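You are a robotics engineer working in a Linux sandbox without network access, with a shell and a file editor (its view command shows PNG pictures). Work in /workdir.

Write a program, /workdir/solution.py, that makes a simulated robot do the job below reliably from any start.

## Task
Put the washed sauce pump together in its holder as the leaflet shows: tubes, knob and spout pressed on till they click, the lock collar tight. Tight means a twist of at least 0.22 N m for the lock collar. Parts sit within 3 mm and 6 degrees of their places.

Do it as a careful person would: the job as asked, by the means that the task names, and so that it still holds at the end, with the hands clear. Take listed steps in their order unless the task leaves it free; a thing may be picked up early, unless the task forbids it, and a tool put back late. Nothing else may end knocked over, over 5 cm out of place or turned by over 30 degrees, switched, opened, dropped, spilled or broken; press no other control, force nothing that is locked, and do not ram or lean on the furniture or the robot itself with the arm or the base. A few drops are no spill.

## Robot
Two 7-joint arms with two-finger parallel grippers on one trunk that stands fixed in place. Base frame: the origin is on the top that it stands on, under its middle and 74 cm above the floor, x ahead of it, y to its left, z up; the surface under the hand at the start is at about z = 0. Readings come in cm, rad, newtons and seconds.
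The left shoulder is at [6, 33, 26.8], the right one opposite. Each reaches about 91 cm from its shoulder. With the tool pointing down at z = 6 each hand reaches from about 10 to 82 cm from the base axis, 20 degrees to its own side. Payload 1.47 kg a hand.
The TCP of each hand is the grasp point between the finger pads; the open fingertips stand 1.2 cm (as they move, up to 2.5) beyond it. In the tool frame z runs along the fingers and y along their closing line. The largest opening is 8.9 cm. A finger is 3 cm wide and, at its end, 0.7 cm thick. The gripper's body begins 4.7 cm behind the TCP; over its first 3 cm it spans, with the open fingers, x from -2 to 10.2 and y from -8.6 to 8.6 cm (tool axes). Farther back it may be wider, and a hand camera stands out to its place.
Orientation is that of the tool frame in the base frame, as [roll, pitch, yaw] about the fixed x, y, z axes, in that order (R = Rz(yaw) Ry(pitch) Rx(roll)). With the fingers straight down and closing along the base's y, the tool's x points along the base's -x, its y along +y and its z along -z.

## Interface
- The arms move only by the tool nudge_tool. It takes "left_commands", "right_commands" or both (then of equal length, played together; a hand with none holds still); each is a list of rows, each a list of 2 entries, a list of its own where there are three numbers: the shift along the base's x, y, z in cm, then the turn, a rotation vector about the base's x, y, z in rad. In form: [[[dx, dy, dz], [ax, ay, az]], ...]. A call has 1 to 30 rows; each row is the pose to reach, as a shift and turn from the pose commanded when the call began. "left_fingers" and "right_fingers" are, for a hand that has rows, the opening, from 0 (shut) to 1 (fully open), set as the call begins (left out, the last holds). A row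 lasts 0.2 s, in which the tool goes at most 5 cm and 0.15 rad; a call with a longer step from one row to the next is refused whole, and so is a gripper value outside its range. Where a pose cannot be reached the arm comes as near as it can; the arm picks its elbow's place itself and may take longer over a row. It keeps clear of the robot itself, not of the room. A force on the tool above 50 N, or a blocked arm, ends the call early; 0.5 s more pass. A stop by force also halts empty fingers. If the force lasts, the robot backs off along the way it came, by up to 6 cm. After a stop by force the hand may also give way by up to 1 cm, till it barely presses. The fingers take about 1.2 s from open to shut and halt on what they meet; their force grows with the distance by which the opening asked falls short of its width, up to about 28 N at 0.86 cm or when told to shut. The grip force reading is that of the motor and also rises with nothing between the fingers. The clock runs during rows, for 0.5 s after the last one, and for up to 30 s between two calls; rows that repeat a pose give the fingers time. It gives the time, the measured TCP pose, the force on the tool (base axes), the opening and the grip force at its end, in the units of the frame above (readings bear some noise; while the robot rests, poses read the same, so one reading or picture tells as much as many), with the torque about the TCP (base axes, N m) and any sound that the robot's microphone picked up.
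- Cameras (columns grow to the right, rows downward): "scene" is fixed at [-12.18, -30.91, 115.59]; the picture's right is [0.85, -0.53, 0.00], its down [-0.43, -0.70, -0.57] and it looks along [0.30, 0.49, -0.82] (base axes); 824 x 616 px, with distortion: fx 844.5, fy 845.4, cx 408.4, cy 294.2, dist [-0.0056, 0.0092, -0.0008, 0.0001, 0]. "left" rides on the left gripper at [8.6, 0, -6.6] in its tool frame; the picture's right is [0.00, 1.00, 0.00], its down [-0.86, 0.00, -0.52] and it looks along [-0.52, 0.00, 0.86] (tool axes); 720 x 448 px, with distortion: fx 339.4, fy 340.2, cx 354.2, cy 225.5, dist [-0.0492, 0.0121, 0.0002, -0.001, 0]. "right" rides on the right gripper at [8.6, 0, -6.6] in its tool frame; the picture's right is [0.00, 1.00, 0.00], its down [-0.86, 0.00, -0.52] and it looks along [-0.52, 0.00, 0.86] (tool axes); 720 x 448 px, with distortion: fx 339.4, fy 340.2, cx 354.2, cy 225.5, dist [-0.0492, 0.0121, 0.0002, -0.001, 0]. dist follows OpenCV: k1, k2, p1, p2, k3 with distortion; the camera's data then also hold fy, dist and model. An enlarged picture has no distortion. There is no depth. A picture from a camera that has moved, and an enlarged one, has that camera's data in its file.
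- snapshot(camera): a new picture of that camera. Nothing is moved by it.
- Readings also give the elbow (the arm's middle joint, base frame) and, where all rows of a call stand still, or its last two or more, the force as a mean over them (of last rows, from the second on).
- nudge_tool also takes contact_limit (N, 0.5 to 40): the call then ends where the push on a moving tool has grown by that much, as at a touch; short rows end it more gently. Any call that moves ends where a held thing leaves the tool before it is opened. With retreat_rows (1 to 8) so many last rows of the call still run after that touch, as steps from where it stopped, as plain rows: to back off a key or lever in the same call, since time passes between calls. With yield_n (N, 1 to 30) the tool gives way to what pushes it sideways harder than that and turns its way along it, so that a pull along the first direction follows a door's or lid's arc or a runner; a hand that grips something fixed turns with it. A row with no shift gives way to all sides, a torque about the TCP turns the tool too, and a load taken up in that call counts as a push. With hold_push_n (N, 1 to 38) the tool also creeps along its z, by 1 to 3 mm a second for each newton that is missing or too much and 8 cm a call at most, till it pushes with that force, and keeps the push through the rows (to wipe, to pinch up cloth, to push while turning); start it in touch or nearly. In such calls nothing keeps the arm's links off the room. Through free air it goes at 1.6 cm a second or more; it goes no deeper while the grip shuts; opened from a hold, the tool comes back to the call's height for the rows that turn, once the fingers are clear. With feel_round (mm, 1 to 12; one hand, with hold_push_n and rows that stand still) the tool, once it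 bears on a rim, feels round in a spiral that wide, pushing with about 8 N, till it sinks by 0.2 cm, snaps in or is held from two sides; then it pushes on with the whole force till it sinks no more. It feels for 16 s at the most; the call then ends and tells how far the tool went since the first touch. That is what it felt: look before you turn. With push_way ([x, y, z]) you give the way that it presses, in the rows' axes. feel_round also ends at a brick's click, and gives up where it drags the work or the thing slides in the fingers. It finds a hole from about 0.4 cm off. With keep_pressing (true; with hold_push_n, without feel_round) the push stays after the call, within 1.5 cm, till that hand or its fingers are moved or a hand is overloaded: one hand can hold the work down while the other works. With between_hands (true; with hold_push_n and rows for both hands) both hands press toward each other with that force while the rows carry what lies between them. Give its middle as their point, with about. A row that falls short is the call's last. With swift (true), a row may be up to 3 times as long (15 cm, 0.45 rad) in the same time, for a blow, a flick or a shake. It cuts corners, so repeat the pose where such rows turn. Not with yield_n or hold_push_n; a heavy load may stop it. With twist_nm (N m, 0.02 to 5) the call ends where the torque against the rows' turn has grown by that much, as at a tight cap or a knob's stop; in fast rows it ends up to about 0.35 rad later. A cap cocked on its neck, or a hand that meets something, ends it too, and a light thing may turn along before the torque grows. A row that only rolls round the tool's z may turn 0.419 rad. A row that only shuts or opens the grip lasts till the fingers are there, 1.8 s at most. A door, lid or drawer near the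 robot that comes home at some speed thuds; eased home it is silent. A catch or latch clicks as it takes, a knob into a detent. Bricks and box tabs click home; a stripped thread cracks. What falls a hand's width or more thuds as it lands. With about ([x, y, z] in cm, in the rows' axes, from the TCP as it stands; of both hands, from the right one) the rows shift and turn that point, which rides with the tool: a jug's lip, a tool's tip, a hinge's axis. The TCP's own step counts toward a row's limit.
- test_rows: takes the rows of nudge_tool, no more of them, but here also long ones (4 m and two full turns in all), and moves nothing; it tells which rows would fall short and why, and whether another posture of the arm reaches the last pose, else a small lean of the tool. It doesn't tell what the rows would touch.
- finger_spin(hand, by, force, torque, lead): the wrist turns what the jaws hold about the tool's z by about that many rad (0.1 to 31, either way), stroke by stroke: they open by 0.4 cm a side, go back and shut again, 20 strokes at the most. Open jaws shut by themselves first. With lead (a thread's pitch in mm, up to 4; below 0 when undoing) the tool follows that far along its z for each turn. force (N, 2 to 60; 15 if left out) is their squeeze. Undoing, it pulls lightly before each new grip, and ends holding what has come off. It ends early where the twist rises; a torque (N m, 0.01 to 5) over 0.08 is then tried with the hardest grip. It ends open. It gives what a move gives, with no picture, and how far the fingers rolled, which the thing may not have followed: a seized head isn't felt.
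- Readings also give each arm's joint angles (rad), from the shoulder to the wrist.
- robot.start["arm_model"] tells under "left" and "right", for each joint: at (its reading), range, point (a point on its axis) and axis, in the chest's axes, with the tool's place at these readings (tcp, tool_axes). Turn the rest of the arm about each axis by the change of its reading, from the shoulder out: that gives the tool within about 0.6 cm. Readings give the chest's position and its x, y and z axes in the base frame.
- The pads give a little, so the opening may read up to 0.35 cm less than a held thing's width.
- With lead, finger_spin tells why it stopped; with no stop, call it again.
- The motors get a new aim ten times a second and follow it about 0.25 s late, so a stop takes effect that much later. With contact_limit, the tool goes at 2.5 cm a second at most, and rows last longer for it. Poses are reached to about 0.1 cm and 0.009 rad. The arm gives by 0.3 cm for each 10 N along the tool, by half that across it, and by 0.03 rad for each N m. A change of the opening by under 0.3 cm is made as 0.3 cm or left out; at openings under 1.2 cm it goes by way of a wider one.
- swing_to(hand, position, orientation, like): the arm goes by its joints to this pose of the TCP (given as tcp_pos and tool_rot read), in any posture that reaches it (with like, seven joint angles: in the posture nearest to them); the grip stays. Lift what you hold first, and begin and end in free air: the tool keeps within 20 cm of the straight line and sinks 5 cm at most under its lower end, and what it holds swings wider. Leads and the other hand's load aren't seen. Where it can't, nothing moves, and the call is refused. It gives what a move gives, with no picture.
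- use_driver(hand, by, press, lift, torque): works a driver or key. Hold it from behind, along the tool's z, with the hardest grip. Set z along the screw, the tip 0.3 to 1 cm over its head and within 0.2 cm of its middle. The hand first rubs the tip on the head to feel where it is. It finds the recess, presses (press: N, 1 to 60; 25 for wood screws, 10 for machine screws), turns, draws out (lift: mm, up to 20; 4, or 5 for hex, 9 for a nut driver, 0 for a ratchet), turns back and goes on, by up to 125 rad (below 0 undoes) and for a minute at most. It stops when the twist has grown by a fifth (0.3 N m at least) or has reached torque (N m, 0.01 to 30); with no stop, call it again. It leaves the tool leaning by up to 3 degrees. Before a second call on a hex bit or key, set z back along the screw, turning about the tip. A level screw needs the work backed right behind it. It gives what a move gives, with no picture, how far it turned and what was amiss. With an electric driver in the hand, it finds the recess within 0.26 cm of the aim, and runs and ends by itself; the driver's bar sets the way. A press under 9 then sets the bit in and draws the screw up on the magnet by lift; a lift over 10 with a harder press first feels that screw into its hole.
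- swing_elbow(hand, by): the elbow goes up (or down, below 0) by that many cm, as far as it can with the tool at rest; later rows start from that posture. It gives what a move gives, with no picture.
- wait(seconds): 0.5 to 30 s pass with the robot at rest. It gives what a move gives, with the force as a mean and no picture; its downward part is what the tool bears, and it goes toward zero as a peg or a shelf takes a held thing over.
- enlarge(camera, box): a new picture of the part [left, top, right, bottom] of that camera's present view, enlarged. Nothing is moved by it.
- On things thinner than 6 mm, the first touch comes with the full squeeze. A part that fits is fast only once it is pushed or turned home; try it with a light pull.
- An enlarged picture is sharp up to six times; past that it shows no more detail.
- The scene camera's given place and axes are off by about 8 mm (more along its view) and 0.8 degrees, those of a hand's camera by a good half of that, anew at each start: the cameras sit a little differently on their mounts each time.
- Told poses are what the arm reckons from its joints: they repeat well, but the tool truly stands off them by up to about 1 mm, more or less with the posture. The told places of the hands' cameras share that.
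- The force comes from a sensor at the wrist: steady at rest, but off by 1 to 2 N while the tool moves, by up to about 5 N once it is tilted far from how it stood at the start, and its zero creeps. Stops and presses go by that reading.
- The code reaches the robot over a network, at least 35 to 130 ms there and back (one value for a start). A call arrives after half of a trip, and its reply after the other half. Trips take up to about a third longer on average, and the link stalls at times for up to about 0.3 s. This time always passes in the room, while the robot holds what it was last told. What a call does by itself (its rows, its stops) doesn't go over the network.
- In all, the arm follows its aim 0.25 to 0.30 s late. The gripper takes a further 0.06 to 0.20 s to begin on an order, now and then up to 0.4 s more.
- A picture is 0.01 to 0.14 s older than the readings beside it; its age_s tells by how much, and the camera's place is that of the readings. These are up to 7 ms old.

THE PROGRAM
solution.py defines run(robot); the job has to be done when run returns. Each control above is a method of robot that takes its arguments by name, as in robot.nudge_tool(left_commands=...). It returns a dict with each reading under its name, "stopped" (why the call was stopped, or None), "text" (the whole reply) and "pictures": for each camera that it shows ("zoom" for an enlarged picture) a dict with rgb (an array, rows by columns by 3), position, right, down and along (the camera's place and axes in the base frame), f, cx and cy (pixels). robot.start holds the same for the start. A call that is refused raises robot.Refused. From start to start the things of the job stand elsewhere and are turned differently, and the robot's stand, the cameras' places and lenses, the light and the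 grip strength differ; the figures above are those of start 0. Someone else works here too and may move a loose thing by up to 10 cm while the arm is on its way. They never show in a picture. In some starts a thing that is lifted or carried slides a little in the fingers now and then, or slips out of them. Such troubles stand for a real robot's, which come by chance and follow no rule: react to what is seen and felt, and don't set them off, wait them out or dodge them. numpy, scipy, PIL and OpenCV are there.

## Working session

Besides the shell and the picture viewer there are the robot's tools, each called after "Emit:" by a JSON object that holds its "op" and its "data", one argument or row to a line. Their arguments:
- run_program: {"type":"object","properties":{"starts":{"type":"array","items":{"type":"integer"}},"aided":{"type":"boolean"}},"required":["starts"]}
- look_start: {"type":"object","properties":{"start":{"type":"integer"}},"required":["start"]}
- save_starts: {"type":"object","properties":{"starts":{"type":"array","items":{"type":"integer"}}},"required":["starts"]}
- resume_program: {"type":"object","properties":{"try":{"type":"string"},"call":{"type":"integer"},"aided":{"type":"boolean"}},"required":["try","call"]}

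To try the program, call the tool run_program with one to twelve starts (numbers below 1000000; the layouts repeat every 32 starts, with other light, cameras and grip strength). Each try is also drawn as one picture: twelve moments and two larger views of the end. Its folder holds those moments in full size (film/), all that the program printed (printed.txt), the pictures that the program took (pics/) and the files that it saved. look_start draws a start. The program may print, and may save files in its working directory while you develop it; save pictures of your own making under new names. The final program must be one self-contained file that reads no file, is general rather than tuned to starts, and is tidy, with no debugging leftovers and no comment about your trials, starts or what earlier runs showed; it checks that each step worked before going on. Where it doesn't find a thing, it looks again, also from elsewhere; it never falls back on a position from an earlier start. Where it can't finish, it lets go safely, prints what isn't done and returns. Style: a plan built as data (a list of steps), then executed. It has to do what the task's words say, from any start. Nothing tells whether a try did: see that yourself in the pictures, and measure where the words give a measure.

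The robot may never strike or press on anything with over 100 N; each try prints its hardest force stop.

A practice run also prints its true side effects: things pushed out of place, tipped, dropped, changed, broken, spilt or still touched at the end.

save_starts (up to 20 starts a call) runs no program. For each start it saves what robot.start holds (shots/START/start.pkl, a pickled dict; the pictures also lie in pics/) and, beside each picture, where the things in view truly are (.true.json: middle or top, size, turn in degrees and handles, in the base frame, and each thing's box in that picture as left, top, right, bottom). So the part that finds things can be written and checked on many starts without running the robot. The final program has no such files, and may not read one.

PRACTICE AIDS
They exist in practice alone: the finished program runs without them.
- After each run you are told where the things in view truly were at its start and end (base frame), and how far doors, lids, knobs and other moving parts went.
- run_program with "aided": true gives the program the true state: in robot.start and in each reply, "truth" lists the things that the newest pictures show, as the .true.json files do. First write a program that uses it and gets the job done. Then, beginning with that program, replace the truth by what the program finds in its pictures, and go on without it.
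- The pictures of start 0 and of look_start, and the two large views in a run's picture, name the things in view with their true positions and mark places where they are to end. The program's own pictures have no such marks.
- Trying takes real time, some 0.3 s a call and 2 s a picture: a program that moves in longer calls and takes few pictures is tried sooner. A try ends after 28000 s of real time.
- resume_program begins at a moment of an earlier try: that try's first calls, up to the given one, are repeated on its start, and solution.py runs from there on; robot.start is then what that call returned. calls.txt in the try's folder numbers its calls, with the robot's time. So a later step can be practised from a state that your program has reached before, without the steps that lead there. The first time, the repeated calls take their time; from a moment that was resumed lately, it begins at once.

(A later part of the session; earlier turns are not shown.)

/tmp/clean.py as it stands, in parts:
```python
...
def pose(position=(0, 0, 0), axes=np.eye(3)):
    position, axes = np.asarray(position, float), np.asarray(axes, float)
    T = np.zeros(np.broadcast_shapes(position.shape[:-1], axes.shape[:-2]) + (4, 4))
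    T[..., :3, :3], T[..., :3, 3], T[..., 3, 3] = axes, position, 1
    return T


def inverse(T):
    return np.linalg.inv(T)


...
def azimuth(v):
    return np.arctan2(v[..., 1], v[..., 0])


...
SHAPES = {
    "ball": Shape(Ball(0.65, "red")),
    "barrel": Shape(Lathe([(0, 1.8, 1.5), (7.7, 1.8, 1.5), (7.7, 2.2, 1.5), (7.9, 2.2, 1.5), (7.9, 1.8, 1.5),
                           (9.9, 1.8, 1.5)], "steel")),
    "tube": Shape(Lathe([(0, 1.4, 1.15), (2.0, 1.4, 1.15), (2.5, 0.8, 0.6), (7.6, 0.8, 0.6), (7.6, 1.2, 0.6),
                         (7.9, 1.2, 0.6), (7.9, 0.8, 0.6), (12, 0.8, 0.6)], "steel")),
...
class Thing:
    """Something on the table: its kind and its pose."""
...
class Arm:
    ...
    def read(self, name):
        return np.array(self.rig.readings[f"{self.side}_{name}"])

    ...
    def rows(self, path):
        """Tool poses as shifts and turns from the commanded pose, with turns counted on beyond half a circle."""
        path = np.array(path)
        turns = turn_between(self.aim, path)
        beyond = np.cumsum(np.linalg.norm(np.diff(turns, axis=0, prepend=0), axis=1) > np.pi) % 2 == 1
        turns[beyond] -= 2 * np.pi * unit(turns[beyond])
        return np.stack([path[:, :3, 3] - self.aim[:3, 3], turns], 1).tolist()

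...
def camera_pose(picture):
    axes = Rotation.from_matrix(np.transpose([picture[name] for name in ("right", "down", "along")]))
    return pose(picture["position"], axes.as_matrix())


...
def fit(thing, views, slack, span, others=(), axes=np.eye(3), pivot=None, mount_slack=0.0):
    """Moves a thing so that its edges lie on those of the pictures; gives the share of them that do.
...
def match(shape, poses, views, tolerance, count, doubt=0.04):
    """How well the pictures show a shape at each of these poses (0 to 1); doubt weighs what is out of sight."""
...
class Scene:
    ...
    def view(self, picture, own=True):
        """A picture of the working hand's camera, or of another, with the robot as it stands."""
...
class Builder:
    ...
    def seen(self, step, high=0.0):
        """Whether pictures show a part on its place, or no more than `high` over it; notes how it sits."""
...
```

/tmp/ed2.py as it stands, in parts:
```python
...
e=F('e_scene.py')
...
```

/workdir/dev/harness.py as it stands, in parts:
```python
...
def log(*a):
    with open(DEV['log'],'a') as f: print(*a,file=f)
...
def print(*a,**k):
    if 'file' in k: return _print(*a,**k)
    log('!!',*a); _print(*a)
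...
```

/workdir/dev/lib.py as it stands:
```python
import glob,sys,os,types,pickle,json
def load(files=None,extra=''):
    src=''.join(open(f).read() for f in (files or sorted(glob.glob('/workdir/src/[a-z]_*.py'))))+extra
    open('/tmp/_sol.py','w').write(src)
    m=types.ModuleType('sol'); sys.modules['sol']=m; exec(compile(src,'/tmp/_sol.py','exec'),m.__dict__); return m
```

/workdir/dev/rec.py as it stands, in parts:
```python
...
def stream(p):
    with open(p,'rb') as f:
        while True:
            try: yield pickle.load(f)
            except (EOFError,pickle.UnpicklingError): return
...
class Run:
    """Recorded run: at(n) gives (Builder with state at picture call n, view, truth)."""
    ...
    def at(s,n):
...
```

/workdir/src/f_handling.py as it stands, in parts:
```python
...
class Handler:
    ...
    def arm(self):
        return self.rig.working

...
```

```bash
cd /workdir && awk '/== drop_in spring/{c++} c>=1' runs/044_start212/log.txt | cut -c1-170 | head -60; echo ......; awk '/== press_on tube/{c++} c>=1' runs/044_start216/log.txt | cut -c1-190 | head -48
```

```text
== drop_in spring call 295 cpu 59
296 t400 nul 1 fingers=0.51 p 30.04 -1.41 18.59 r 3.136 -0.007 -1.574 F -0.3 0.3 -0.4 M -0.04 -0.04 0.0 w 4.49  
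298 t406 nul 27  p 38.83 12.31 12.18 r 3.14 0.0 1.569 F -0.4 0.0 0.1 M 0.01 -0.06 0.01 w 4.49  
  APPROACH spring True w 2.5 open 4.5 tilt 0
300 enlarge camera=left box=[250, 147, 451, 272]
  fit spring q 0.71 moved [ 0.02 -0.11 -0.04] [-1.4  0.  -0.4] at [38.81 12.19  2.21] lean 1.4 err [ 0.01  0.09 -0.09] tilt 0
  fit spring q 0.73 moved [0.   0.09 0.  ] [ 0.   0.  -0.4] at [38.81 12.27  2.25] lean 0.0 err [ 0.01  0.17 -0.05] tilt 0
  shown spring 0.67 sight 0.71 views 1
301 t409 nul 2 limit=4 p 38.8 12.3 8.16 r -3.141 -0.002 1.558 F -0.1 0.2 0.2 M -0.03 -0.01 0.0 w 4.49  
302 t411 nul 7 limit=4 p 38.83 12.27 5.62 r -3.14 -0.002 1.558 F 0.1 0.3 0.5 M -0.05 0.01 0.0 w 4.49  
303 t412 nul 1 fingers=0.17 p 38.84 12.27 5.64 r -3.14 -0.002 1.553 F -0.2 0.3 0.6 M -0.05 -0.03 0.0 w 2.53  
305 enlarge camera=left box=[188, 199, 509, 399]
  fit spring q 0.49 moved [ 0.02  0.11 -0.  ] [ 0. -0. -0.] at [38.71 12.57  2.22] lean 0.1 err [-0.09  0.47 -0.08] tilt 0
306 t415 nul 2  p 38.8 12.3 8.21 r 3.141 -0.002 1.553 F -0.1 0.3 -0.5 M -0.03 0.0 0.0 w 2.53  
308 t421 nul 28  p 30.05 3.91 21.16 r 3.141 -0.002 -1.576 F -0.2 0.3 0.2 M -0.06 -0.03 0.01 w 2.53  
310 enlarge camera=left box=[144, 143, 553, 396]
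  fit spring q 0.48 moved [-0.03  0.01  0.13] [ 0.2 -0.  -0.1] at [30.16  3.93 17.9 ] lean 0.3 err [ 0.16 -0.07  0.1 ] tilt 0
  fit barrel q 0.80 moved [ 0.01  0.01 -0.  ] [0.1 0.  0. ] at [30.05  3.83  7.54] lean 0.2 err [-0.05  0.23 -0.06] tilt 1
311 t424 nul 2  p 30.15 3.97 20.8 r -3.14 -0.004 -1.575 F 0.1 0.1 0.0 M -0.02 0.02 0.0 w 2.53  
  LINEUP spring [0. 0. 0.] held [30.11  3.86 15.29] targets [30.05  3.82] load y 0.05
312 t425 nul 4 limit=3 p 30.11 3.96 19.89 r -3.14 -0.004 -1.575 F -0.4 0.8 0.0 M -0.11 -0.06 0.0 w 2.53  
313 t426 nul 4 limit=3 p 30.13 3.97 19.07 r -3.14 -0.004 -1.575 F -0.7 0.0 -0.2 M 0.0 -0.11 0.0 w 2.53  
314 t428 nul 3 limit=3 p 30.08 3.91 18.43 r -3.14 -0.004 -1.575 F -0.1 0.2 0.0 M -0.04 -0.01 0.01 w 2.53  
315 t429 nul 14 limit=3 p 30.1 3.9 18.13 r -3.14 -0.004 -1.575 F 0.0 0.4 0.5 M -0.06 0.01 0.0 w 2.53 row 3: touch 
316 t430 nul 3  p 30.11 3.89 18.13 r -3.14 -0.002 -1.575 F -0.4 0.7 2.7 M -0.01 0.03 0.0 w 2.53  
  RIM spring [-0.67  0.74] height 8.52 held [30.07  3.79]
317 t431 nul 1  p 30.0 3.98 19.06 r 3.138 -0.01 -1.575 F 0.0 0.5 -0.4 M -0.07 0.0 -0.01 w 2.53  
318 t432 nul 3 limit=3 p 29.98 4.01 18.45 r 3.138 -0.009 -1.575 F -0.3 0.3 0.0 M -0.04 -0.05 0.01 w 2.53  
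319 t433 nul 14 limit=3 p 30.04 3.99 18.13 r 3.138 -0.009 -1.575 F -0.6 0.1 0.4 M 0.0 -0.09 0.0 w 2.53 row 3: touch 
320 t434 nul 3  p 30.05 3.98 18.13 r 3.138 -0.009 -1.575 F -0.9 0.3 2.7 M 0.05 -0.08 0.0 w 2.53  
  RIM spring [-0.93 -0.38] height 8.52 held [29.98  3.85]
321 t435 nul 1  p 29.9 3.96 18.97 r -3.14 0.0 -1.575 F -0.3 0.2 0.2 M -0.04 -0.04 -0.01 w 2.53  
322 t436 nul 3 limit=3 p 29.92 3.96 18.44 r -3.14 -0.001 -1.575 F -0.1 0.3 -0.1 M -0.05 -0.01 0.0 w 2.53  
323 t438 nul 14 limit=3 p 29.94 3.93 18.14 r -3.14 -0.001 -1.575 F -0.3 0.2 0.3 M 0.01 -0.01 -0.01 w 2.53 row 3: touch 
324 t439 nul 3  p 29.95 3.92 18.14 r -3.142 -0.001 -1.575 F -0.1 0.2 2.5 M 0.01 0.03 -0.01 w 2.53  
  RIM spring [ 0.06 -1.  ] height 8.53 held [29.9   3.83]
325 t440 nul 1  p 29.88 3.87 19.03 r -3.138 -0.014 -1.574 F -0.3 0.3 -0.1 M -0.05 -0.04 -0.01 w 2.53  
326 t441 nul 3 limit=3 p 29.92 3.85 18.48 r -3.138 -0.014 -1.574 F -0.3 0.3 0.1 M -0.04 -0.04 -0.01 w 2.53  
327 t442 nul 14 limit=3 p 29.87 3.87 18.14 r -3.138 -0.012 -1.574 F -0.3 0.8 0.5 M -0.11 -0.02 0.0 w 2.53 row 4: touch 
328 t443 nul 3  p 29.88 3.86 18.13 r -3.138 -0.012 -1.574 F -0.4 1.0 2.7 M -0.07 0.02 -0.01 w 2.53  
  RIM spring [-0.23  0.97] height 8.52 held [29.85  3.71]
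  LOWER spring False height 8.52 held [29.85  3.71] trim [-0.23  0.05  0.  ]
329 t444 nul 3  p 30.07 3.87 21.09 r -3.14 -0.001 -1.565 F -0.3 0.3 -0.6 M -0.04 -0.05 -0.01 w 2.49  
331 enlarge camera=left box=[142, 143, 557, 401]
  fit spring q 0.51 moved [-0.02  0.    0.01] [ 0.2  0.  -0. ] at [30.18  3.93 17.78] lean 0.5 err [ 0.08 -0.07  0.08] tilt 1
  fit barrel q 0.78 moved [ 0.03 -0.01 -0.  ] [ 0.1  0.1 -0. ] at [30.08  3.82  7.54] lean 0.3 err [-0.02  0.22 -0.06] tilt 0
332 t447 nul 2  p 30.16 3.97 20.78 r -3.14 -0.001 -1.565 F -0.4 0.3 -0.4 M -0.04 -0.06 0.0 w 2.49  
  LINEUP spring [0. 0. 0.] held [30.1   3.89 15.28] targets [30.09  3.8 ] load y 0.07
333 t448 nul 4 limit=3 p 30.15 3.98 19.88 r -3.14 -0.001 -1.565 F -0.2 0.2 0.0 M -0.03 -0.04 0.0 w 2.49  
334 t450 nul 4 limit=3 p 30.19 3.85 19.14 r -3.14 -0.001 -1.565 F 0.0 0.3 -0.1 M -0.05 -0.01 0.0 w 2.49  
335 t451 nul 3 limit=3 p 30.1 3.9 18.39 r -3.14 -0.001 -1.565 F -0.2 0.4 0.0 M -0.06 -0.03 0.0 w 2.49  
336 t452 nul 14 limit=3 p 30.16 3.83 18.11 r -3.14 -0.001 -1.565 F -0.7 0.5 0.6 M -0.08 -0.06 0.0 w 2.49 row 4: touch 
337 t453 nul 3  p 30.17 3.9 18.09 r -3.138 -0.003 -1.565 F 0.6 0.4 2.6 M -0.1 -0.12 -0.01 w 2.49  
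  RIM spring [-0.12  0.99] height 8.49 held [30.12  3.81]
338 t454 nul 1  p 30.05 4.03 18.97 r -3.142 -0.011 -1.576 F -0.2 0.3 -0.3 M -0.05 -0.03 -0.01 w 2.49  
339 t455 nul 3 limit=3 p 30.14 4.06 18.47 r -3.142 -0.009 -1.574 F -0.2 0.4 0.2 M -0.06 -0.03 -0.01 w 2.49  
340 t456 nul 14 limit=3 p 30.2 3.98 18.11 r -3.142 -0.011 -1.574 F -0.2 0.2 0.6 M -0.02 0.0 0.0 w 2.49 row 4: touch 
341 t458 nul 3  p 30.15 4.01 18.11 r -3.14 -0.011 -1.574 F 0.8 -0.3 2.7 M -0.05 -0.05 -0.01 w 2.49  
  RIM spring [ 0.93 -0.37] height 8.51 held [30.09  3.87]
342 t458 nul 1  p 30.16 4.03 18.98 r 3.14 -0.009 -1.574 F -0.2 0.8 -0.4 M -0.13 -0.03 0.0 w 2.49  
......
== press_on tube call 425 cpu 92
426 t647 nul 1 fingers=0.4 p 29.92 3.7 16.46 r -3.129 -0.016 -1.569 F -0.1 -0.2 -0.2 M 0.03 -0.03 0.0 w 3.55  
428 t653 nul 27  p 44.58 17.55 17.73 r -3.14 -0.005 1.569 F -0.4 -0.1 -0.3 M 0.01 -0.08 0.0 w 3.55  
  APPROACH tube True w 1.6 open 3.6 tilt 0
430 enlarge camera=left box=[198, 120, 492, 303]
  fit tube q 0.70 moved [ 0.03 -0.09  0.02] [ 0.   0.1 -0. ] at [44.56 17.51  6.82] lean 0.1 err [0.06 0.01 0.02] tilt 0
  fit tube q 0.68 moved [-0.  0.  0.] [ 0. -0.  0.] at [44.56 17.51  6.8 ] lean 0.0 err [0.06 0.01 0.  ] tilt 0
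  shown tube 0.54 sight 0.62 views 1
431 t657 nul 2 limit=4 p 44.6 17.53 13.79 r -3.14 -0.005 1.567 F -0.2 -0.1 -0.2 M 0.02 -0.04 0.0 w 3.55  
432 t659 nul 7 limit=4 p 44.59 17.49 11.22 r -3.14 -0.005 1.567 F -0.1 -0.2 -0.1 M 0.04 -0.03 0.01 w 3.55  
433 t660 nul 1 fingers=0.07 p 44.61 17.53 11.34 r -3.138 -0.005 1.567 F -0.4 0.0 0.0 M 0.01 0.01 0.01 w 1.6  
435 enlarge camera=left box=[102, 151, 578, 447]
  fit tube q 0.61 moved [ 0.15 -0.07 -0.  ] [ 0.2 -0.   0.2] at [44.67 17.65  6.76] lean 0.3 err [ 0.07  0.15 -0.04] tilt 1
436 t663 nul 2  p 44.57 17.54 13.84 r -3.14 -0.005 1.567 F 0.0 0.0 -1.1 M 0.01 -0.02 0.01 w 1.6  
438 t670 nul 30  p 27.19 -1.54 19.07 r -3.142 -0.012 -1.568 F -0.1 -0.1 -1.0 M 0.01 -0.04 0.01 w 1.6  
439 t671 nul 1  p 27.16 -1.51 17.66 r -3.142 -0.01 -1.568 F -0.1 -0.2 -0.7 M 0.04 -0.04 0.01 w 1.6  
441 enlarge camera=left box=[83, 122, 606, 447]
  fit tube q 0.18 moved [-0.02 -0.01  0.13] [-0.3  0.   0. ] at [27.19 -1.41 13.21] lean 0.9 err [0.09 1.19 2.41] tilt 15
  fit tube q 0.20 moved [-0.04 -0.06 -0.87] [-6.2  0.3  2.3] at [27.16 -1.46 12.22] lean 6.8 err [0.06 1.14 1.42] tilt 15
!! press on (tube): the tube does not sit in the fingers as it should
== press_on tube call 441 cpu 93
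443 t679 nul 26  p 22.51 -14.26 12.99 r 3.14 -0.014 -0.408 F -1.8 1.2 16.2 M 0.17 0.01 0.02 w 1.6  
445 enlarge camera=left box=[110, 152, 584, 447]
  fit tube q 0.16 moved [ 0.02 -0.03  0.02] [-0.2 -0.7  0. ] at [ 22.59 -14.2    8.45] lean 1.5 err [-0.91  0.4   2.25] tilt 13
446 t681 nul 1  p 22.51 -14.35 12.96 r 3.138 -0.018 -0.408 F -2.0 1.3 21.1 M 0.21 -0.05 0.03 w 1.6  
447 t682 nul 10 limit=2.5 p 22.63 -14.39 12.81 r 3.138 -0.019 -0.407 F -0.2 -0.2 -0.8 M 0.04 -0.05 0.01 w 1.6 row 3: touch 
448 t683 nul 1 fingers=0.36 p 22.64 -14.4 12.93 r 3.138 -0.019 -0.407 F -0.1 -0.2 -0.1 M 0.04 -0.04 -0.01 w 3.2  
449 t685 nul 3  p 22.57 -14.34 19.45 r 3.136 -0.019 -0.407 F -0.1 -0.3 -0.3 M 0.05 -0.03 0.0 w 3.2  
451 enlarge camera=left box=[218, 122, 466, 276]
  fit tube q 0.21 moved [-0.07  0.05 -0.01] [ 1.6 -0.8 -0. ] at [ 22.21 -13.88   5.99] lean 1.8 err [-2.29  1.22 -0.01] tilt 0
  fit tube q 0.22 moved [0.19 0.1  0.  ] [ 0. -0.  0.] at [ 22.41 -13.78   6.  ] lean 0.0 err [-2.09  1.32  0.  ] tilt 0
  shown tube 0.21 sight 0.62 views 1
!! press on (tube): the tube is not where it was
== press_on tube call 451 cpu 94
452 t688 nul 3  p 22.59 -14.36 29.55 r 3.136 -0.019 -0.407 F 0.0 -0.3 -0.4 M 0.03 -0.03 0.01 w 3.2  
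453 t689 nul 1 fingers=1.0 p 22.59 -14.37 29.62 r 3.136 -0.019 -0.407 F -0.2 -0.1 -0.1 M 0.01 -0.05 0.01 w 8.85  
455 t694 nul 21  p 45.99 29.63 31.12 r -3.14 0.0 -2.778 F -0.5 -0.3 -0.2 M 0.03 -0.1 0.0 w 8.89  
457 snapshot camera=left
459 t698 nul 9  p 30.75 17.9 31.1 r 3.14 -0.002 -3.14 F -0.2 -0.4 -0.4 M 0.06 -0.06 -0.01 w 8.89  
461 snapshot camera=left
463 t701 nul 3  p 30.8 17.91 30.11 r 3.14 -0.002 -3.14 F -0.1 -0.1 -0.2 M 0.02 -0.02 0.02 w 8.85  
464 t703 swl 0  p 24.62 1.62 29.96 r 3.141 0.002 3.14 F -0.3 0.1 -0.5 M -0.01 -0.06 0.01 w 8.85  
466 t704 nul 3  p 24.63 1.63 30.99 r -3.14 0.0 3.14 F -0.4 -0.1 -0.5 M 0.02 -0.08 -0.01 w 8.89  
468 snapshot camera=left
470 t708 nul 8  p 24.57 -18.38 30.99 r -3.14 0.002 3.138 F -0.1 -0.7 0.2 M 0.09 -0.04 0.0 w 8.85  
472 snapshot camera=left
474 t712 nul 7  p 40.65 -18.41 30.96 r -3.14 0.0 3.138 F -0.4 0.0 -0.4 M -0.01 -0.08 0.0 w 8.85  
476 snapshot camera=left
```

```bash
cd /workdir && cat > dev/mountchk.py <<'E'
import sys; sys.path.insert(0,'/workdir/dev')
from rec import *; import lib
S=lib.load(); np.set_printoptions(precision=3,suppress=True,linewidth=170)
from scipy.spatial.transform import Rotation
for d in sys.argv[1:]:
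    R=list(stream(d+'/replies.pkl')); r0=R[0]
    tool=lambda r:S.pose(r['left_tcp_pos'],Rotation.from_euler('xyz',r['left_tool_rot']).as_matrix())
    mount=S.inverse(tool(r0))@S.camera_pose(r0['pictures']['left']); last=r0; out=[]
    for n,(name,r) in enumerate(R[1:],1):
        if not isinstance(r,dict): continue
        if 'left_tcp_pos' in r: last=r
        p=(r.get('pictures') or {}); p=p.get('zoom') or p.get('left')
        if p and name in('enlarge','snapshot'):
            D=S.inverse(tool(last))@S.camera_pose(p)@S.inverse(mount); out.append(np.r_[n,D[:3,3],Rotation.from_matrix(D[:3,:3]).as_rotvec()])
    out=np.array(out); print(d[-3:],mount[:3,3],'mean',out[:,1:].mean(0),'sd',out[:,1:].std(0))
    if d[-3:]=='212': print(out[(out[:,0]>295)&(out[:,0]<335)])
E
python dev/mountchk.py runs/044*; python - <<'E'
import sys; sys.path.insert(0,'/workdir/dev')
import lib; S=lib.load()
for k in ('spring','tube','barrel','cover','knob','ring','collar','plunger'): print(k,S.SHAPES[k].middle)
E
```

```text
211 [ 8.54   0.101 -6.58 ] mean [ 0.073 -0.133 -0.01   0.002 -0.001 -0.   ] sd [0.094 0.099 0.031 0.001 0.001 0.001]
212 [ 8.63   0.122 -6.59 ] mean [-0.029 -0.152  0.005  0.002  0.     0.001] sd [0.117 0.089 0.031 0.001 0.001 0.001]
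[[300.      0.171  -0.125   0.037   0.001   0.003   0.   ]
 [305.      0.175  -0.143   0.031   0.      0.002   0.   ]
 [310.     -0.115  -0.158  -0.001   0.002  -0.002   0.   ]
 [331.     -0.149  -0.181   0.033   0.003   0.001   0.002]]
213 [ 8.537  0.058 -6.597] mean [ 0.096 -0.089 -0.004  0.002 -0.001 -0.002] sd [0.077 0.075 0.019 0.001 0.001 0.001]
214 [ 8.73  0.12 -6.57] mean [-0.11  -0.1   -0.009  0.001  0.001 -0.   ] sd [0.095 0.093 0.026 0.001 0.001 0.001]
215 [ 8.66   0.092 -6.6  ] mean [-0.046 -0.112  0.002  0.    -0.001  0.   ] sd [0.077 0.084 0.021 0.001 0.001 0.001]
216 [ 8.583  0.142 -6.583] mean [ 0.035 -0.155  0.014  0.001  0.001 -0.001] sd [0.084 0.095 0.025 0.001 0.001 0.001]
spring [0.        0.        2.2500005]
tube [0.        0.        6.0000035]
barrel [0.        0.        4.9500025]
cover [0.  0.  0.4]
knob [0.        0.        1.4500025]
ring [0.        0.        0.6000005]
collar [0.        0.        0.8500015]
plunger [0.       0.       5.000001]
```

```bash
cd /workdir && cat > dev/mountchk2.py <<'E'
import sys; sys.path.insert(0,'/workdir/dev')
from rec import *; import lib
S=lib.load(); np.set_printoptions(precision=3,suppress=True,linewidth=170)
from scipy.spatial.transform import Rotation
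for d in sys.argv[1:]:
    R=list(stream(d+'/replies.pkl')); r0=R[0]
    tool=lambda r:S.pose(r['left_tcp_pos'],Rotation.from_euler('xyz',r['left_tool_rot']).as_matrix())
    last=r0; out=[]
    for n,(name,r) in enumerate([('snapshot',r0)]+R[1:]):
        if not isinstance(r,dict): continue
        if 'left_tcp_pos' in r: last=r
        p=(r.get('pictures') or {}); p=p.get('zoom') or p.get('left')
        if p and name in('enlarge','snapshot'):
            T=tool(last); C=S.camera_pose(p); out.append(np.r_[n,T[:3,3],np.degrees(S.azimuth(T[:3,0])),C[:3,3]-T[:3,3]-T[:3,:3]@(8.6,0,-6.6),name=='enlarge','left_tcp_pos' in r])
    out=np.array(out); print(d[-3:],'mean',out[:,5:8].mean(0),'sd',out[:,5:8].std(0))
    if d==sys.argv[1]: print(out[:44]); print({k:v for k,v in p.items() if k!='rgb'} if p else '')
E
python dev/mountchk2.py runs/044_start212 runs/044_start211 runs/044_start21[3-6] runs/039_start20[2-9]
```

```text
212 mean [ 0.012  0.131 -0.015] sd [0.031 0.036 0.019]
[[   0.      50.56     5.92    26.84   179.966   -0.03     0.122   -0.01     0.       1.   ]
 [   2.      50.56     5.92    26.84   179.966   -0.02     0.122    0.       0.       0.   ]
 [  13.      46.76    29.56    31.    -159.683   -0.039    0.141    0.007    0.       0.   ]
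 [  17.      31.05    18.42    30.98   179.393   -0.034    0.17    -0.047    0.       0.   ]
 [  24.      25.01     1.84    30.95   179.221   -0.031    0.134   -0.03     0.       0.   ]
 [  28.      24.76   -18.13    30.99   179.221   -0.041    0.134   -0.05     0.       0.   ]
 [  32.      40.65   -18.39    31.     179.221   -0.051    0.154   -0.03     0.       0.   ]
 [  36.      33.31    -8.32    30.98   -90.699    0.029    0.072   -0.013    0.       0.   ]
 [  40.      42.58   -17.02    30.99    -0.917    0.058    0.142   -0.003    0.       0.   ]
 [  44.      23.17   -18.17    30.97    -0.917    0.048    0.152   -0.013    0.       0.   ]
 [  48.      43.81     1.58    30.99    -0.688    0.067    0.147   -0.003    0.       0.   ]
 [  52.      30.52    17.49    30.96    -0.688    0.047    0.127   -0.013    0.       0.   ]
 [  59.      44.02    21.57    31.      -0.573    0.057    0.137   -0.003    0.       0.   ]
 [  63.      33.62    19.69    31.01    89.267    0.013    0.204   -0.037    0.       0.   ]
 [  68.      37.48    -6.86    15.29   -74.886   -0.013    0.089   -0.057    1.       0.   ]
 [  76.      23.62   -14.06    10.29   -87.491   -0.007    0.075   -0.003    1.       0.   ]
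 [  82.      23.81   -14.19    15.3    -87.491    0.023    0.123   -0.009    1.       0.   ]
 [  87.      45.09    -7.6      9.26    59.874    0.023    0.184    0.       1.       0.   ]
 [  93.      45.17    -7.64     2.76    59.874    0.033    0.154    0.       1.       0.   ]
 [  98.      30.29     3.46     9.86   -89.954    0.       0.113   -0.023    1.       0.   ]
 [ 107.      30.16     3.39    10.     -90.012    0.035    0.11    -0.03     1.       0.   ]
 [ 116.      13.5      3.91     9.1     -0.115    0.053    0.152   -0.042    1.       0.   ]
 [ 121.      11.4      3.83     3.16    -0.115    0.043    0.162   -0.032    1.       0.   ]
 [ 126.      30.22    -0.1      9.88   -90.012    0.005    0.107   -0.017    1.       0.   ]
 [ 135.      30.17    -0.08    10.01   -90.012    0.025    0.107   -0.027    1.       0.   ]
 [ 141.      37.88   -13.96    10.04  -174.236   -0.041    0.117   -0.01     1.       0.   ]
 [ 152.      46.03    29.72    30.99  -159.282   -0.012    0.128    0.02     0.       0.   ]
 [ 156.      30.81    18.02    30.95  -179.909   -0.033    0.153   -0.007    0.       0.   ]
 [ 160.      24.66     1.75    30.95  -179.909   -0.043    0.133   -0.017    0.       0.   ]
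 [ 164.      24.64   -18.27    30.97  -179.909    0.       0.133   -0.04     0.       0.   ]
 [ 168.      40.67   -18.34    30.99  -179.909   -0.01     0.153   -0.01     0.       0.   ]
 [ 172.      33.05    -8.23    30.94   -90.012    0.001    0.077   -0.027    0.       0.   ]
 [ 176.      42.51   -17.03    31.      -0.286    0.044    0.147   -0.036    0.       0.   ]
 [ 180.      23.07   -18.29    30.98    -0.115    0.037    0.157   -0.003    0.       0.   ]
 [ 184.      43.46     1.7     30.96    -0.115    0.057    0.127   -0.053    0.       0.   ]
 [ 188.      30.23    17.      30.91    -0.115    0.047    0.127    0.007    0.       0.   ]
 [ 195.      43.45    21.72    31.       0.229    0.08     0.136    0.006    0.       0.   ]
 [ 199.      33.04    19.72    30.95    90.012    0.004    0.197    0.003    0.       0.   ]
 [ 204.      40.12    32.92     9.21   -53.4      0.005    0.124   -0.018    1.       0.   ]
 [ 212.      45.29    36.41     7.05   -87.09     0.004    0.158    0.009    1.       0.   ]
 [ 218.      45.46    36.54    11.79   -87.09     0.001    0.137    0.021    1.       0.   ]
 [ 224.      45.49    35.61    16.96    89.725   -0.011    0.15    -0.024    1.       0.   ]
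 [ 229.      45.56    35.48    10.43    89.725    0.009    0.2     -0.004    1.       0.   ]
 [ 235.      30.11     5.18    17.54   -90.069   -0.013    0.09    -0.03     1.       0.   ]]

211 mean [ 0.091  0.095 -0.017] sd [0.033 0.033 0.019]
213 mean [ 0.101  0.032 -0.007] sd [0.032 0.034 0.017]
214 mean [-0.078  0.109 -0.015] sd [0.032 0.035 0.017]
215 mean [-0.019  0.102 -0.011] sd [0.034 0.032 0.019]
216 mean [ 0.05   0.109 -0.016] sd [0.037 0.033 0.015]
202 mean [-0.09   0.079 -0.018] sd [0.033 0.031 0.018]
203 mean [ 0.122 -0.055 -0.017] sd [0.03  0.035 0.018]
204 mean [-0.1   -0.015 -0.004] sd [0.027 0.042 0.022]
205 mean [-0.045  0.122 -0.019] sd [0.031 0.034 0.017]
206 mean [ 0.024  0.096 -0.009] sd [0.038 0.036 0.018]
207 mean [-0.06   0.092 -0.009] sd [0.031 0.033 0.019]
208 mean [-0.054 -0.157 -0.021] sd [0.033 0.033 0.017]
209 mean [-0.011  0.132 -0.02 ] sd [0.03  0.032 0.017]
```

```bash
cd /workdir && cat dev/findtest.py dev/data.py dev/rec.py dev/lib.py; sed -n 30,60p dev/vis.py
```

```text
exec(open('/workdir/dev/vis.py').read())
def test(s):
    d=rundir(s); P=pics(d); R=FakeRobot(d); rig=Rig(R); sc=Scene(rig); t0=time.time()
    T=truths(P+[dict(truth=R.start['truth'])]); F=np.array([*[t for t in T if t['name']=='valve foot'][0]['centre'][:2],0]); out=[]
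    ok=sc.find_station(); e=sc.station.T[:3,3]-F; out.append(f"st {'' if ok else '**NO**'}{np.linalg.norm(e):.1f} {np.degrees(azimuth(sc.station.T[:3,0])):.0f}")
    V=[]
    for p in P[2:]: rig.readings.update(p['readings']); V.append(sc.view(p['picture']))
    ok=sc.calibrate(V); off=sc.station.T[:3,3]-F; out.append(f"cal {'' if ok else '**NO**'}{np.linalg.norm(off):.2f}")
    L=[t for t in T if 'leaflet' in t['name']][0]; e=(sc.leaflets[0].middle-L['centre'])[:2]; dy=np.degrees(azimuth(sc.leaflets[0].T[:3,0]))-L['yaw']-90
    if len(sc.leaflets)>1 or np.abs(e).max()>0.5 or abs(dy)>1.5: out.append(f'**leaf {len(sc.leaflets)} {e} {dy:.1f}**')
    import sol
    def note(k,th,score):
        name=k+' 1' if k in('ball','ring') else k; c=[t for t in T if NAMES[t['name']]==k]
        if th is None: out.append(f'**{k} NONE**'); return
        t=min(c,key=lambda t:np.linalg.norm(t['centre']-th.middle)); e=th.middle-t['centre']-off; tl=np.degrees(lean(th.T))
        dt=0 if k=='ball' else min(abs(tl-t['tilt']),abs(180-tl-t['tilt']) if k in('spring','ring','cover') else 999)
        bad=np.linalg.norm(e)>0.25 or dt>4 or score<WANTED[name]
        out.append(f"{k[:2]} {100*score:.0f}"+(f" **{e} tilt {tl:.0f}/{t['tilt']}**" if bad else ''))
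    def spy(k,*a):
        r=search(k,*a); note(k,*r); return r
    sol.search=spy; t1=time.time(); sc.take_stock(V)
    print(s,f'{t1-t0:.0f}+{time.time()-t1:.0f}s','|'.join(out),flush=True)
    pickle.dump(dict(parts={n:(p.kind,p.T) for n,p in sc.parts.items()},station=sc.station.T,leaflet=sc.leaflets[0].T),open(f'/workdir/dev/found/{s}.pkl','wb'))
    return sc,V
if __name__=='__main__':
    for s in sys.argv[1:]: sc,V=test(int(s))
import glob,pickle,cv2,numpy as np
def rundir(s): return glob.glob(f'/workdir/runs/01[567]_start{s}')[0]
def pics(d):
    P=pickle.load(open(d+'/pics.pkl','rb'))
    for p in P: p['picture']['rgb']=cv2.imdecode(p['picture']['rgb'],1)
    return P
import pickle,cv2,glob,numpy as np
def stream(p):
    with open(p,'rb') as f:
        while True:
            try: yield pickle.load(f)
            except (EOFError,pickle.UnpicklingError): return
def unpack(r):
    if isinstance(r,dict) and r.get('pictures'): r=dict(r); r['pictures']={n:{**p,'rgb':cv2.imdecode(p['rgb'],1)} for n,p in r['pictures'].items()}
    return r
def rdir(s): return sorted(glob.glob(f'/workdir/runs/*_start{s}'))[-1] if str(s).isdigit() else s
class Replay:
    class Refused(Exception): pass
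    def __init__(s,d): s.it=stream(d+'/replies.pkl'); s.start=unpack(next(s.it))
    def __getattr__(s,name):
        def f(**k):
            n,r=next(s.it); assert n==name,(n,name)
            if isinstance(r,str): raise s.Refused(r)
            return unpack(r)
        return f
class Run:
    """Recorded run: at(n) gives (Builder with state at picture call n, view, truth)."""
    def __init__(s,start,S):
        s.d=rdir(start); s.R=list(stream(s.d+'/replies.pkl')); s.states={x['n']:x for x in stream(s.d+'/states.pkl')}; s.S=S
    def at(s,n):
        S=s.S; st=s.states[n]
        class Rb: start=unpack(s.R[0])
        B=S.Builder(Rb); sc=B.scene
        for k in (*range(1,12),n-1):
            if isinstance(s.R[k][1],dict): B.rig.readings.update({a:b for a,b in s.R[k][1].items() if a!='pictures'})
        sc.station,sc.foot=S.Thing('station',st['station']),S.Thing('foot',st['foot']); sc.leaflets=[S.Thing('leaflet',T) for T in st['leaflets']]
        sc.parts={k:S.Thing(*p) for k,p in st['parts'].items()}; sc.built=set(st['built']); sc.arm.mount_error[:]=st['mount_error']
        B.arm.load=st['load'] and S.Thing(*st['load']); B.arm.aim=st['aim']
        r=unpack(s.R[n][1]); return B,sc.view(list(r['pictures'].values())[0]),r.get('truth')
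import glob,sys,os,types,pickle,json
def load(files=None,extra=''):
    src=''.join(open(f).read() for f in (files or sorted(glob.glob('/workdir/src/[a-z]_*.py'))))+extra
    open('/tmp/_sol.py','w').write(src)
    m=types.ModuleType('sol'); sys.modules['sol']=m; exec(compile(src,'/tmp/_sol.py','exec'),m.__dict__); return m
```

```bash
cd /workdir && cat > dev/align.py <<'E'
"""true misalignment after each line-up = err_guide - err_load + (view.tool - arm.tool)"""
import sys,re,collections; sys.path.insert(0,'/workdir/dev')
from rec import *; import lib
S=lib.load(); np.set_printoptions(precision=2,suppress=True,linewidth=170)
from scipy.spatial.transform import Rotation
tool=lambda r:S.pose(r['left_tcp_pos'],Rotation.from_euler('xyz',r['left_tool_rot']).as_matrix())
fixed='--fixed' in sys.argv; rows=collections.defaultdict(list)
for d in [a for a in sys.argv[1:] if a[0]!='-']:
    R=list(stream(d+'/replies.pkl')); mount=S.inverse(tool(R[0]))@S.camera_pose(R[0]['pictures']['left']); errs=[]; seen=set()
    for l in open(d+'/log.txt'):
        m=re.match(r'(\d+) (enlarge|snapshot)',l)
        if m: n=int(m.group(1)); errs={}
        m=re.match(r'  fit (\w+) q (\S+).* err \[(.*?)\]',l)
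        if m and isinstance(errs,dict) and float(m.group(2))>errs.get(m.group(1),(0,))[0]: errs[m.group(1)]=(float(m.group(2)),np.array(m.group(3).split(),float))
        m=re.match(r'  LINEUP (\w+)( \d)?',l)
        if m and m.group(0) not in seen and len(errs)>1 and m.group(1) not in('cover','spout','ball'):
            seen.add(m.group(0)); k=m.group(1); g=[x for x in errs if x!=k][0]; p=R[n][1]['pictures']; p=p.get('zoom') or p['left']
            D=0*np.zeros(3) if fixed else (S.camera_pose(p)@S.inverse(mount))[:3,3]-tool(R[n-1][1])[:3,3]
            rows[k].append(np.r_[(errs[g][1]-errs[k][1]+D)[:2],D[:2],errs[g][1][:2]])
for k,v in rows.items():
    v=np.array(v); print(f'{k:8s}',len(v),'miss mean',v[:,:2].mean(0),'rms',np.sqrt((v[:,:2]**2).mean(0)),'without D rms',np.sqrt(((v[:,:2]-v[:,2:4])**2).mean(0)),'D rms',np.sqrt((v[:,2:4]**2).mean(0)),'guide err rms',np.sqrt((v[:,4:]**2).mean(0)))
E
python dev/align.py runs/044* runs/039* runs/031*
```

```text
barrel   23 miss mean [0.02 0.02] rms [0.12 0.13] without D rms [0.03 0.05] D rms [0.12 0.13] guide err rms [0.09 0.12]
tube     23 miss mean [ 0.05 -0.02] rms [0.14 0.14] without D rms [0.05 0.08] D rms [0.12 0.14] guide err rms [0.1 0.1]
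spring   23 miss mean [0.02 0.11] rms [0.11 0.2 ] without D rms [0.06 0.16] D rms [0.12 0.13] guide err rms [0.09 0.14]
plunger  23 miss mean [0.06 0.05] rms [0.14 0.15] without D rms [0.05 0.06] D rms [0.12 0.13] guide err rms [0.09 0.14]
collar   23 miss mean [0.05 0.03] rms [0.13 0.13] without D rms [0.04 0.04] D rms [0.12 0.13] guide err rms [0.1  0.09]
ring     44 miss mean [0.05 0.03] rms [0.14 0.18] without D rms [0.05 0.08] D rms [0.12 0.14] guide err rms [0.09 0.12]
knob     22 miss mean [ 0.06 -0.01] rms [0.14 0.19] without D rms [0.04 0.1 ] D rms [0.12 0.14] guide err rms [0.08 0.13]
```

```bash
cd /workdir && cat > dev/caltest.py <<'E'
import sys,re; sys.path.insert(0,'/workdir/dev')
from rec import *; import lib
S=lib.load(); np.set_printoptions(precision=2,suppress=True,linewidth=170)
for d in sys.argv[1:]:
    run=Run(d,S); L=open(d+'/log.txt').read(); ns=[int(n) for n in re.findall(r'^(\d+) snapshot camera=left',L[:L.index('CALIB')],re.M) if int(n) in run.states]
    F=np.array([t['centre'] for n in ns for t in run.R[n][1]['truth'] if t['name']=='valve foot'][0])*[1,1,0]; out=[]
    for variant in range(3):
        views=[]
        for n in ns:
            B,v,_=run.at(n); a=B.arm
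            if variant==1: v.told[:3,3]=(a.tool@a.mount)[:3,3]
            if variant==2: v.told=a.tool@a.mount
            views.append(v)
        for v in views: v.mount_error=a.mount_error
        sc=B.scene; st=run.states[min(k for k in run.states if k>ns[-1])]; plates=S.Thing('plates',st['station']); a.mount_error[:]=st['mount_error']
        for span in (0.6,0.3,0.3): q=S.fit(plates,views,[1,1,0,0,0,0.05],span,mount_slack=S.MOUNT_SLACK)
        out.append(f'q {q:.3f} err {(plates.T[:3,3]-F)[:2]} cam {(a.mount@a.mount_error)[:3,3]}')
    print(d[-3:],' | '.join(out),flush=True)
E
python dev/caltest.py runs/044* runs/039_start20[2-5]
```

```text
211 q 0.905 err [0.06 0.15] cam [ 7.89  0.35 -6.  ] | q 0.906 err [-0.04  0.06] cam [ 7.99  0.27 -6.01] | q 0.898 err [-0.03  0.01] cam [ 7.99  0.26 -6.02]
212 q 0.909 err [0.05 0.22] cam [ 8.36  0.28 -6.07] | q 0.906 err [0.05 0.08] cam [ 8.36  0.2  -6.05] | q 0.907 err [-0.01  0.01] cam [ 8.36  0.14 -6.05]
213 q 0.907 err [0.16 0.03] cam [ 8.61  0.07 -6.61] | q 0.901 err [ 0.05 -0.01] cam [ 8.7   0.   -6.65] | q 0.896 err [ 0.06 -0.06] cam [ 8.75 -0.01 -6.63]
214 q 0.857 err [-0.01  0.14] cam [ 9.    0.35 -6.9 ] | q 0.859 err [0.06 0.04] cam [ 8.91  0.21 -6.91] | q 0.858 err [0.01 0.02] cam [ 8.93  0.19 -6.93]
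215 q 0.817 err [-0.04  0.1 ] cam [ 8.31  0.37 -5.66] | q 0.820 err [-0.02  0.  ] cam [ 8.3   0.32 -5.64] | q 0.812 err [ 0.02 -0.02] cam [ 8.36  0.39 -5.63]
216 q 0.895 err [0.02 0.13] cam [ 8.09  0.37 -6.01] | q 0.896 err [-0.03  0.  ] cam [ 8.16  0.2  -6.01] | q 0.888 err [-0.04  0.01] cam [ 8.19  0.22 -5.99]
202 q 0.794 err [-0.19  0.08] cam [ 8.58  0.45 -6.82] | q 0.791 err [-0.09 -0.02] cam [ 8.48  0.35 -6.8 ] | q 0.786 err [-0.12 -0.  ] cam [ 8.41  0.33 -6.86]
203 q 0.885 err [ 0.11 -0.06] cam [ 8.46 -0.06 -6.9 ] | q 0.881 err [-0.02 -0.01] cam [ 8.57 -0.   -6.91] | q 0.886 err [0.01 0.05] cam [ 8.6   0.05 -6.86]
204 q 0.916 err [-0.1   0.01] cam [ 8.81  0.53 -6.17] | q 0.922 err [-0.01  0.01] cam [ 8.75  0.53 -6.15] | q 0.921 err [-0.01 -0.01] cam [ 8.72  0.55 -6.17]
205 q 0.900 err [-0.08  0.16] cam [ 8.59 -0.15 -6.35] | q 0.905 err [-0.03  0.02] cam [ 8.5  -0.26 -6.36] | q 0.906 err [-0.    0.03] cam [ 8.49 -0.24 -6.36]
```

```bash
cd /workdir && cat > dev/slides.py <<'E'
import sys,re,numpy as np
np.set_printoptions(precision=1,suppress=True)
tot=0
for d in sys.argv[1:]:
    try: L=open(d+'/log.txt').read().splitlines()
    except: continue
    held=None; first=False; w=0
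    for l in L:
        if 'APPROACH' in l and 'None' not in l: held=(l.split()[1],float(l.split()[4]),l.split()[2])
        m=re.match(r'(\d+) t\d+ .* p \S+ \S+ (\S+) r .* w ([\d.]+)',l)
        if m: w=float(m.group(3)); n=m.group(1); z=m.group(2)
        if re.match(r'\d+ (enlarge|snapshot)',l): first=True
        m=re.match(r'  fit (\w+) q (\S+) moved \[(.*?)\] .* lean (\S+) err \[(.*?)\] tilt (\d+)',l)
        if m and first and held and m.group(1)==held[0] and abs(w-held[1])<0.3:
            first=False; tot+=1; e=np.array(m.group(5).split(),float)-np.array(m.group(3).split(),float)
            if abs(e[2])>0.35 or np.abs(e[:2]).max()>0.6: print(d[-12:],n,held,'q',m.group(2),'off',e,'lean',m.group(4),'tilt',m.group(6))
print(tot)
E
python dev/slides.py runs/02[5-9]* runs/031* runs/039* runs/044*
```

```text
031_start192 581 ('spout', 2.8, 'True') q 0.33 off [ 0.3 -0.8  0.1] lean 0.1 tilt 1
031_start193 136 ('cover', 2.3, 'False') q 0.45 off [-0.3  0.1  0.7] lean 8.0 tilt 9
031_start193 708 ('spout', 2.8, 'True') q 0.44 off [-0.5  0.7 -0. ] lean 0.0 tilt 0
031_start193 713 ('spout', 2.8, 'True') q 0.43 off [-0.8  0.1 -0. ] lean 0.3 tilt 0
031_start194 267 ('spout', 2.8, 'False') q 0.67 off [-0.1 -0.7  0. ] lean 0.3 tilt 0
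031_start194 631 ('spout', 2.8, 'True') q 0.47 off [ 0.1 -0.7  0.1] lean 0.2 tilt 0
031_start195 640 ('ring', 2.6, 'True') q 0.67 off [-0.1  0.1 -0.4] lean 0.6 tilt 0
031_start195 708 ('spout', 2.8, 'True') q 0.40 off [-0.8  0.1 -0.1] lean 0.3 tilt 1
031_start196 780 ('spout', 2.8, 'True') q 0.37 off [0.9 0.7 0. ] lean 0.3 tilt 1
031_start196 785 ('spout', 2.8, 'True') q 0.41 off [-0.7 -0.  -0.1] lean 0.0 tilt 1
031_start198 626 ('spout', 2.8, 'True') q 0.46 off [-0.7 -0.1 -0.1] lean 0.3 tilt 0
031_start199 677 ('spout', 2.8, 'True') q 0.43 off [-1. -0. -0.] lean 0.3 tilt 0
031_start199 683 ('spout', 2.8, 'True') q 0.44 off [-0.8 -0.1  0. ] lean 0.1 tilt 0
031_start201 658 ('spout', 2.8, 'True') q 0.45 off [-0.7  0.3  0.1] lean 0.1 tilt 0
039_start202 737 ('spout', 2.8, 'True') q 0.43 off [-0.8  0.3  0.1] lean 0.0 tilt 1
039_start202 742 ('spout', 2.8, 'True') q 0.41 off [-0.9  0.1 -0. ] lean 0.4 tilt 1
039_start203 171 ('spout', 2.8, 'False') q 0.68 off [-0.8 -0.1  0.1] lean 0.4 tilt 0
039_start203 602 ('spout', 2.8, 'False') q 0.46 off [-0.7  0.1 -0.1] lean 0.3 tilt 1
039_start203 678 ('spout', 2.8, 'True') q 0.41 off [-0.7  0.   0. ] lean 0.5 tilt 1
039_start204 240 ('spout', 2.8, 'False') q 0.71 off [-0.6 -0.2  0. ] lean 0.5 tilt 0
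039_start204 578 ('spout', 2.8, 'True') q 0.41 off [-0.9 -0.2  0.1] lean 0.3 tilt 1
039_start204 583 ('spout', 2.8, 'True') q 0.43 off [-0.8  0.1 -0.1] lean 0.2 tilt 0
039_start205 580 ('spout', 2.8, 'True') q 0.39 off [-0.7  0.1 -0.1] lean 0.2 tilt 0
039_start206 171 ('plunger', 1.0, 'False') q 0.24 off [ 1.2 -0.3  2.4] lean 3.1 tilt 7
039_start206 574 ('ring', 2.6, 'True') q 0.67 off [-0.   0.1 -0.4] lean 0.9 tilt 0
039_start206 756 ('spout', 2.8, 'False') q 0.57 off [ 0.1  0.1 -0.9] lean 89.4 tilt 91
039_start206 796 ('spout', 2.8, 'True') q 0.42 off [-0.4  0.6 -0.1] lean 0.1 tilt 0
039_start206 801 ('spout', 2.8, 'True') q 0.40 off [-0.8  0.1 -0.1] lean 0.3 tilt 0
039_start208 641 ('spout', 2.8, 'True') q 0.41 off [-0.7 -0.6  0.1] lean 0.2 tilt 0
039_start208 646 ('spout', 2.8, 'True') q 0.43 off [-0.7  0.  -0.1] lean 0.2 tilt 0
039_start209 237 ('spout', 2.8, 'False') q 0.70 off [ 0.4  1.  -0. ] lean 0.4 tilt 0
039_start209 639 ('spout', 2.8, 'True') q 0.36 off [0.4 0.6 0. ] lean 0.1 tilt 0
039_start209 648 ('spout', 2.8, 'True') q 0.43 off [-0.7  0.1  0. ] lean 0.1 tilt 1
039_start210 376 ('spout', 2.8, 'False') q 0.41 off [-0.6 -0.3 -0. ] lean 1.4 tilt 0
039_start229 644 ('spout', 2.8, 'True') q 0.45 off [-0.4  0.7 -0. ] lean 0.2 tilt 0
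039_start229 649 ('spout', 2.8, 'True') q 0.42 off [-0.7  0.2 -0.1] lean 0.2 tilt 0
044_start211 732 ('spout', 2.8, 'False') q 0.62 off [ 0.   0.1 -0.7] lean 89.5 tilt 90
044_start211 772 ('spout', 2.8, 'True') q 0.33 off [0.2 0.7 0.1] lean 0.3 tilt 1
044_start211 777 ('spout', 2.8, 'True') q 0.41 off [-0.6  0.1  0. ] lean 0.4 tilt 1
044_start212 679 ('spout', 2.8, 'True') q 0.39 off [-0.7  0.2  0. ] lean 0.4 tilt 0
044_start213 399 ('spring', 2.5, 'True') q 0.58 off [0.1 0.  0.5] lean 0.6 tilt 0
044_start213 752 ('spout', 2.8, 'True') q 0.44 off [-0.1  0.6  0.1] lean 0.2 tilt 0
044_start213 757 ('spout', 2.8, 'True') q 0.42 off [-0.6  0.1  0. ] lean 0.2 tilt 0
044_start214 315 ('spout', 2.8, 'False') q 0.62 off [0.7 0.1 0. ] lean 0.3 tilt 0
044_start214 701 ('spout', 2.8, 'True') q 0.37 off [-0.8  0.2  0. ] lean 0.2 tilt 1
044_start215 733 ('spout', 2.8, 'True') q 0.46 off [-0.6 -0.2 -0.1] lean 0.1 tilt 0
044_start215 738 ('spout', 2.8, 'True') q 0.38 off [-0.7  0.1 -0. ] lean 0.2 tilt 0
044_start216 350 ('spout', 2.8, 'False') q 0.38 off [0.2 0.1 0.7] lean 90.7 tilt 89
044_start216 372 ('spout', 2.8, 'False') q 0.46 off [-0.8 -0.2 -0.1] lean 5.9 tilt 4
044_start216 439 ('tube', 1.6, 'True') q 0.18 off [0.1 1.2 2.3] lean 0.9 tilt 15
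044_start216 443 ('tube', 1.6, 'True') q 0.16 off [-0.9  0.4  2.2] lean 1.5 tilt 13
044_start216 882 ('spout', 2.8, 'True') q 0.34 off [-0.6 -0.4 -0.1] lean 0.4 tilt 0
044_start216 887 ('spout', 2.8, 'True') q 0.42 off [-0.8  0.2 -0.1] lean 0.2 tilt 1
750
```

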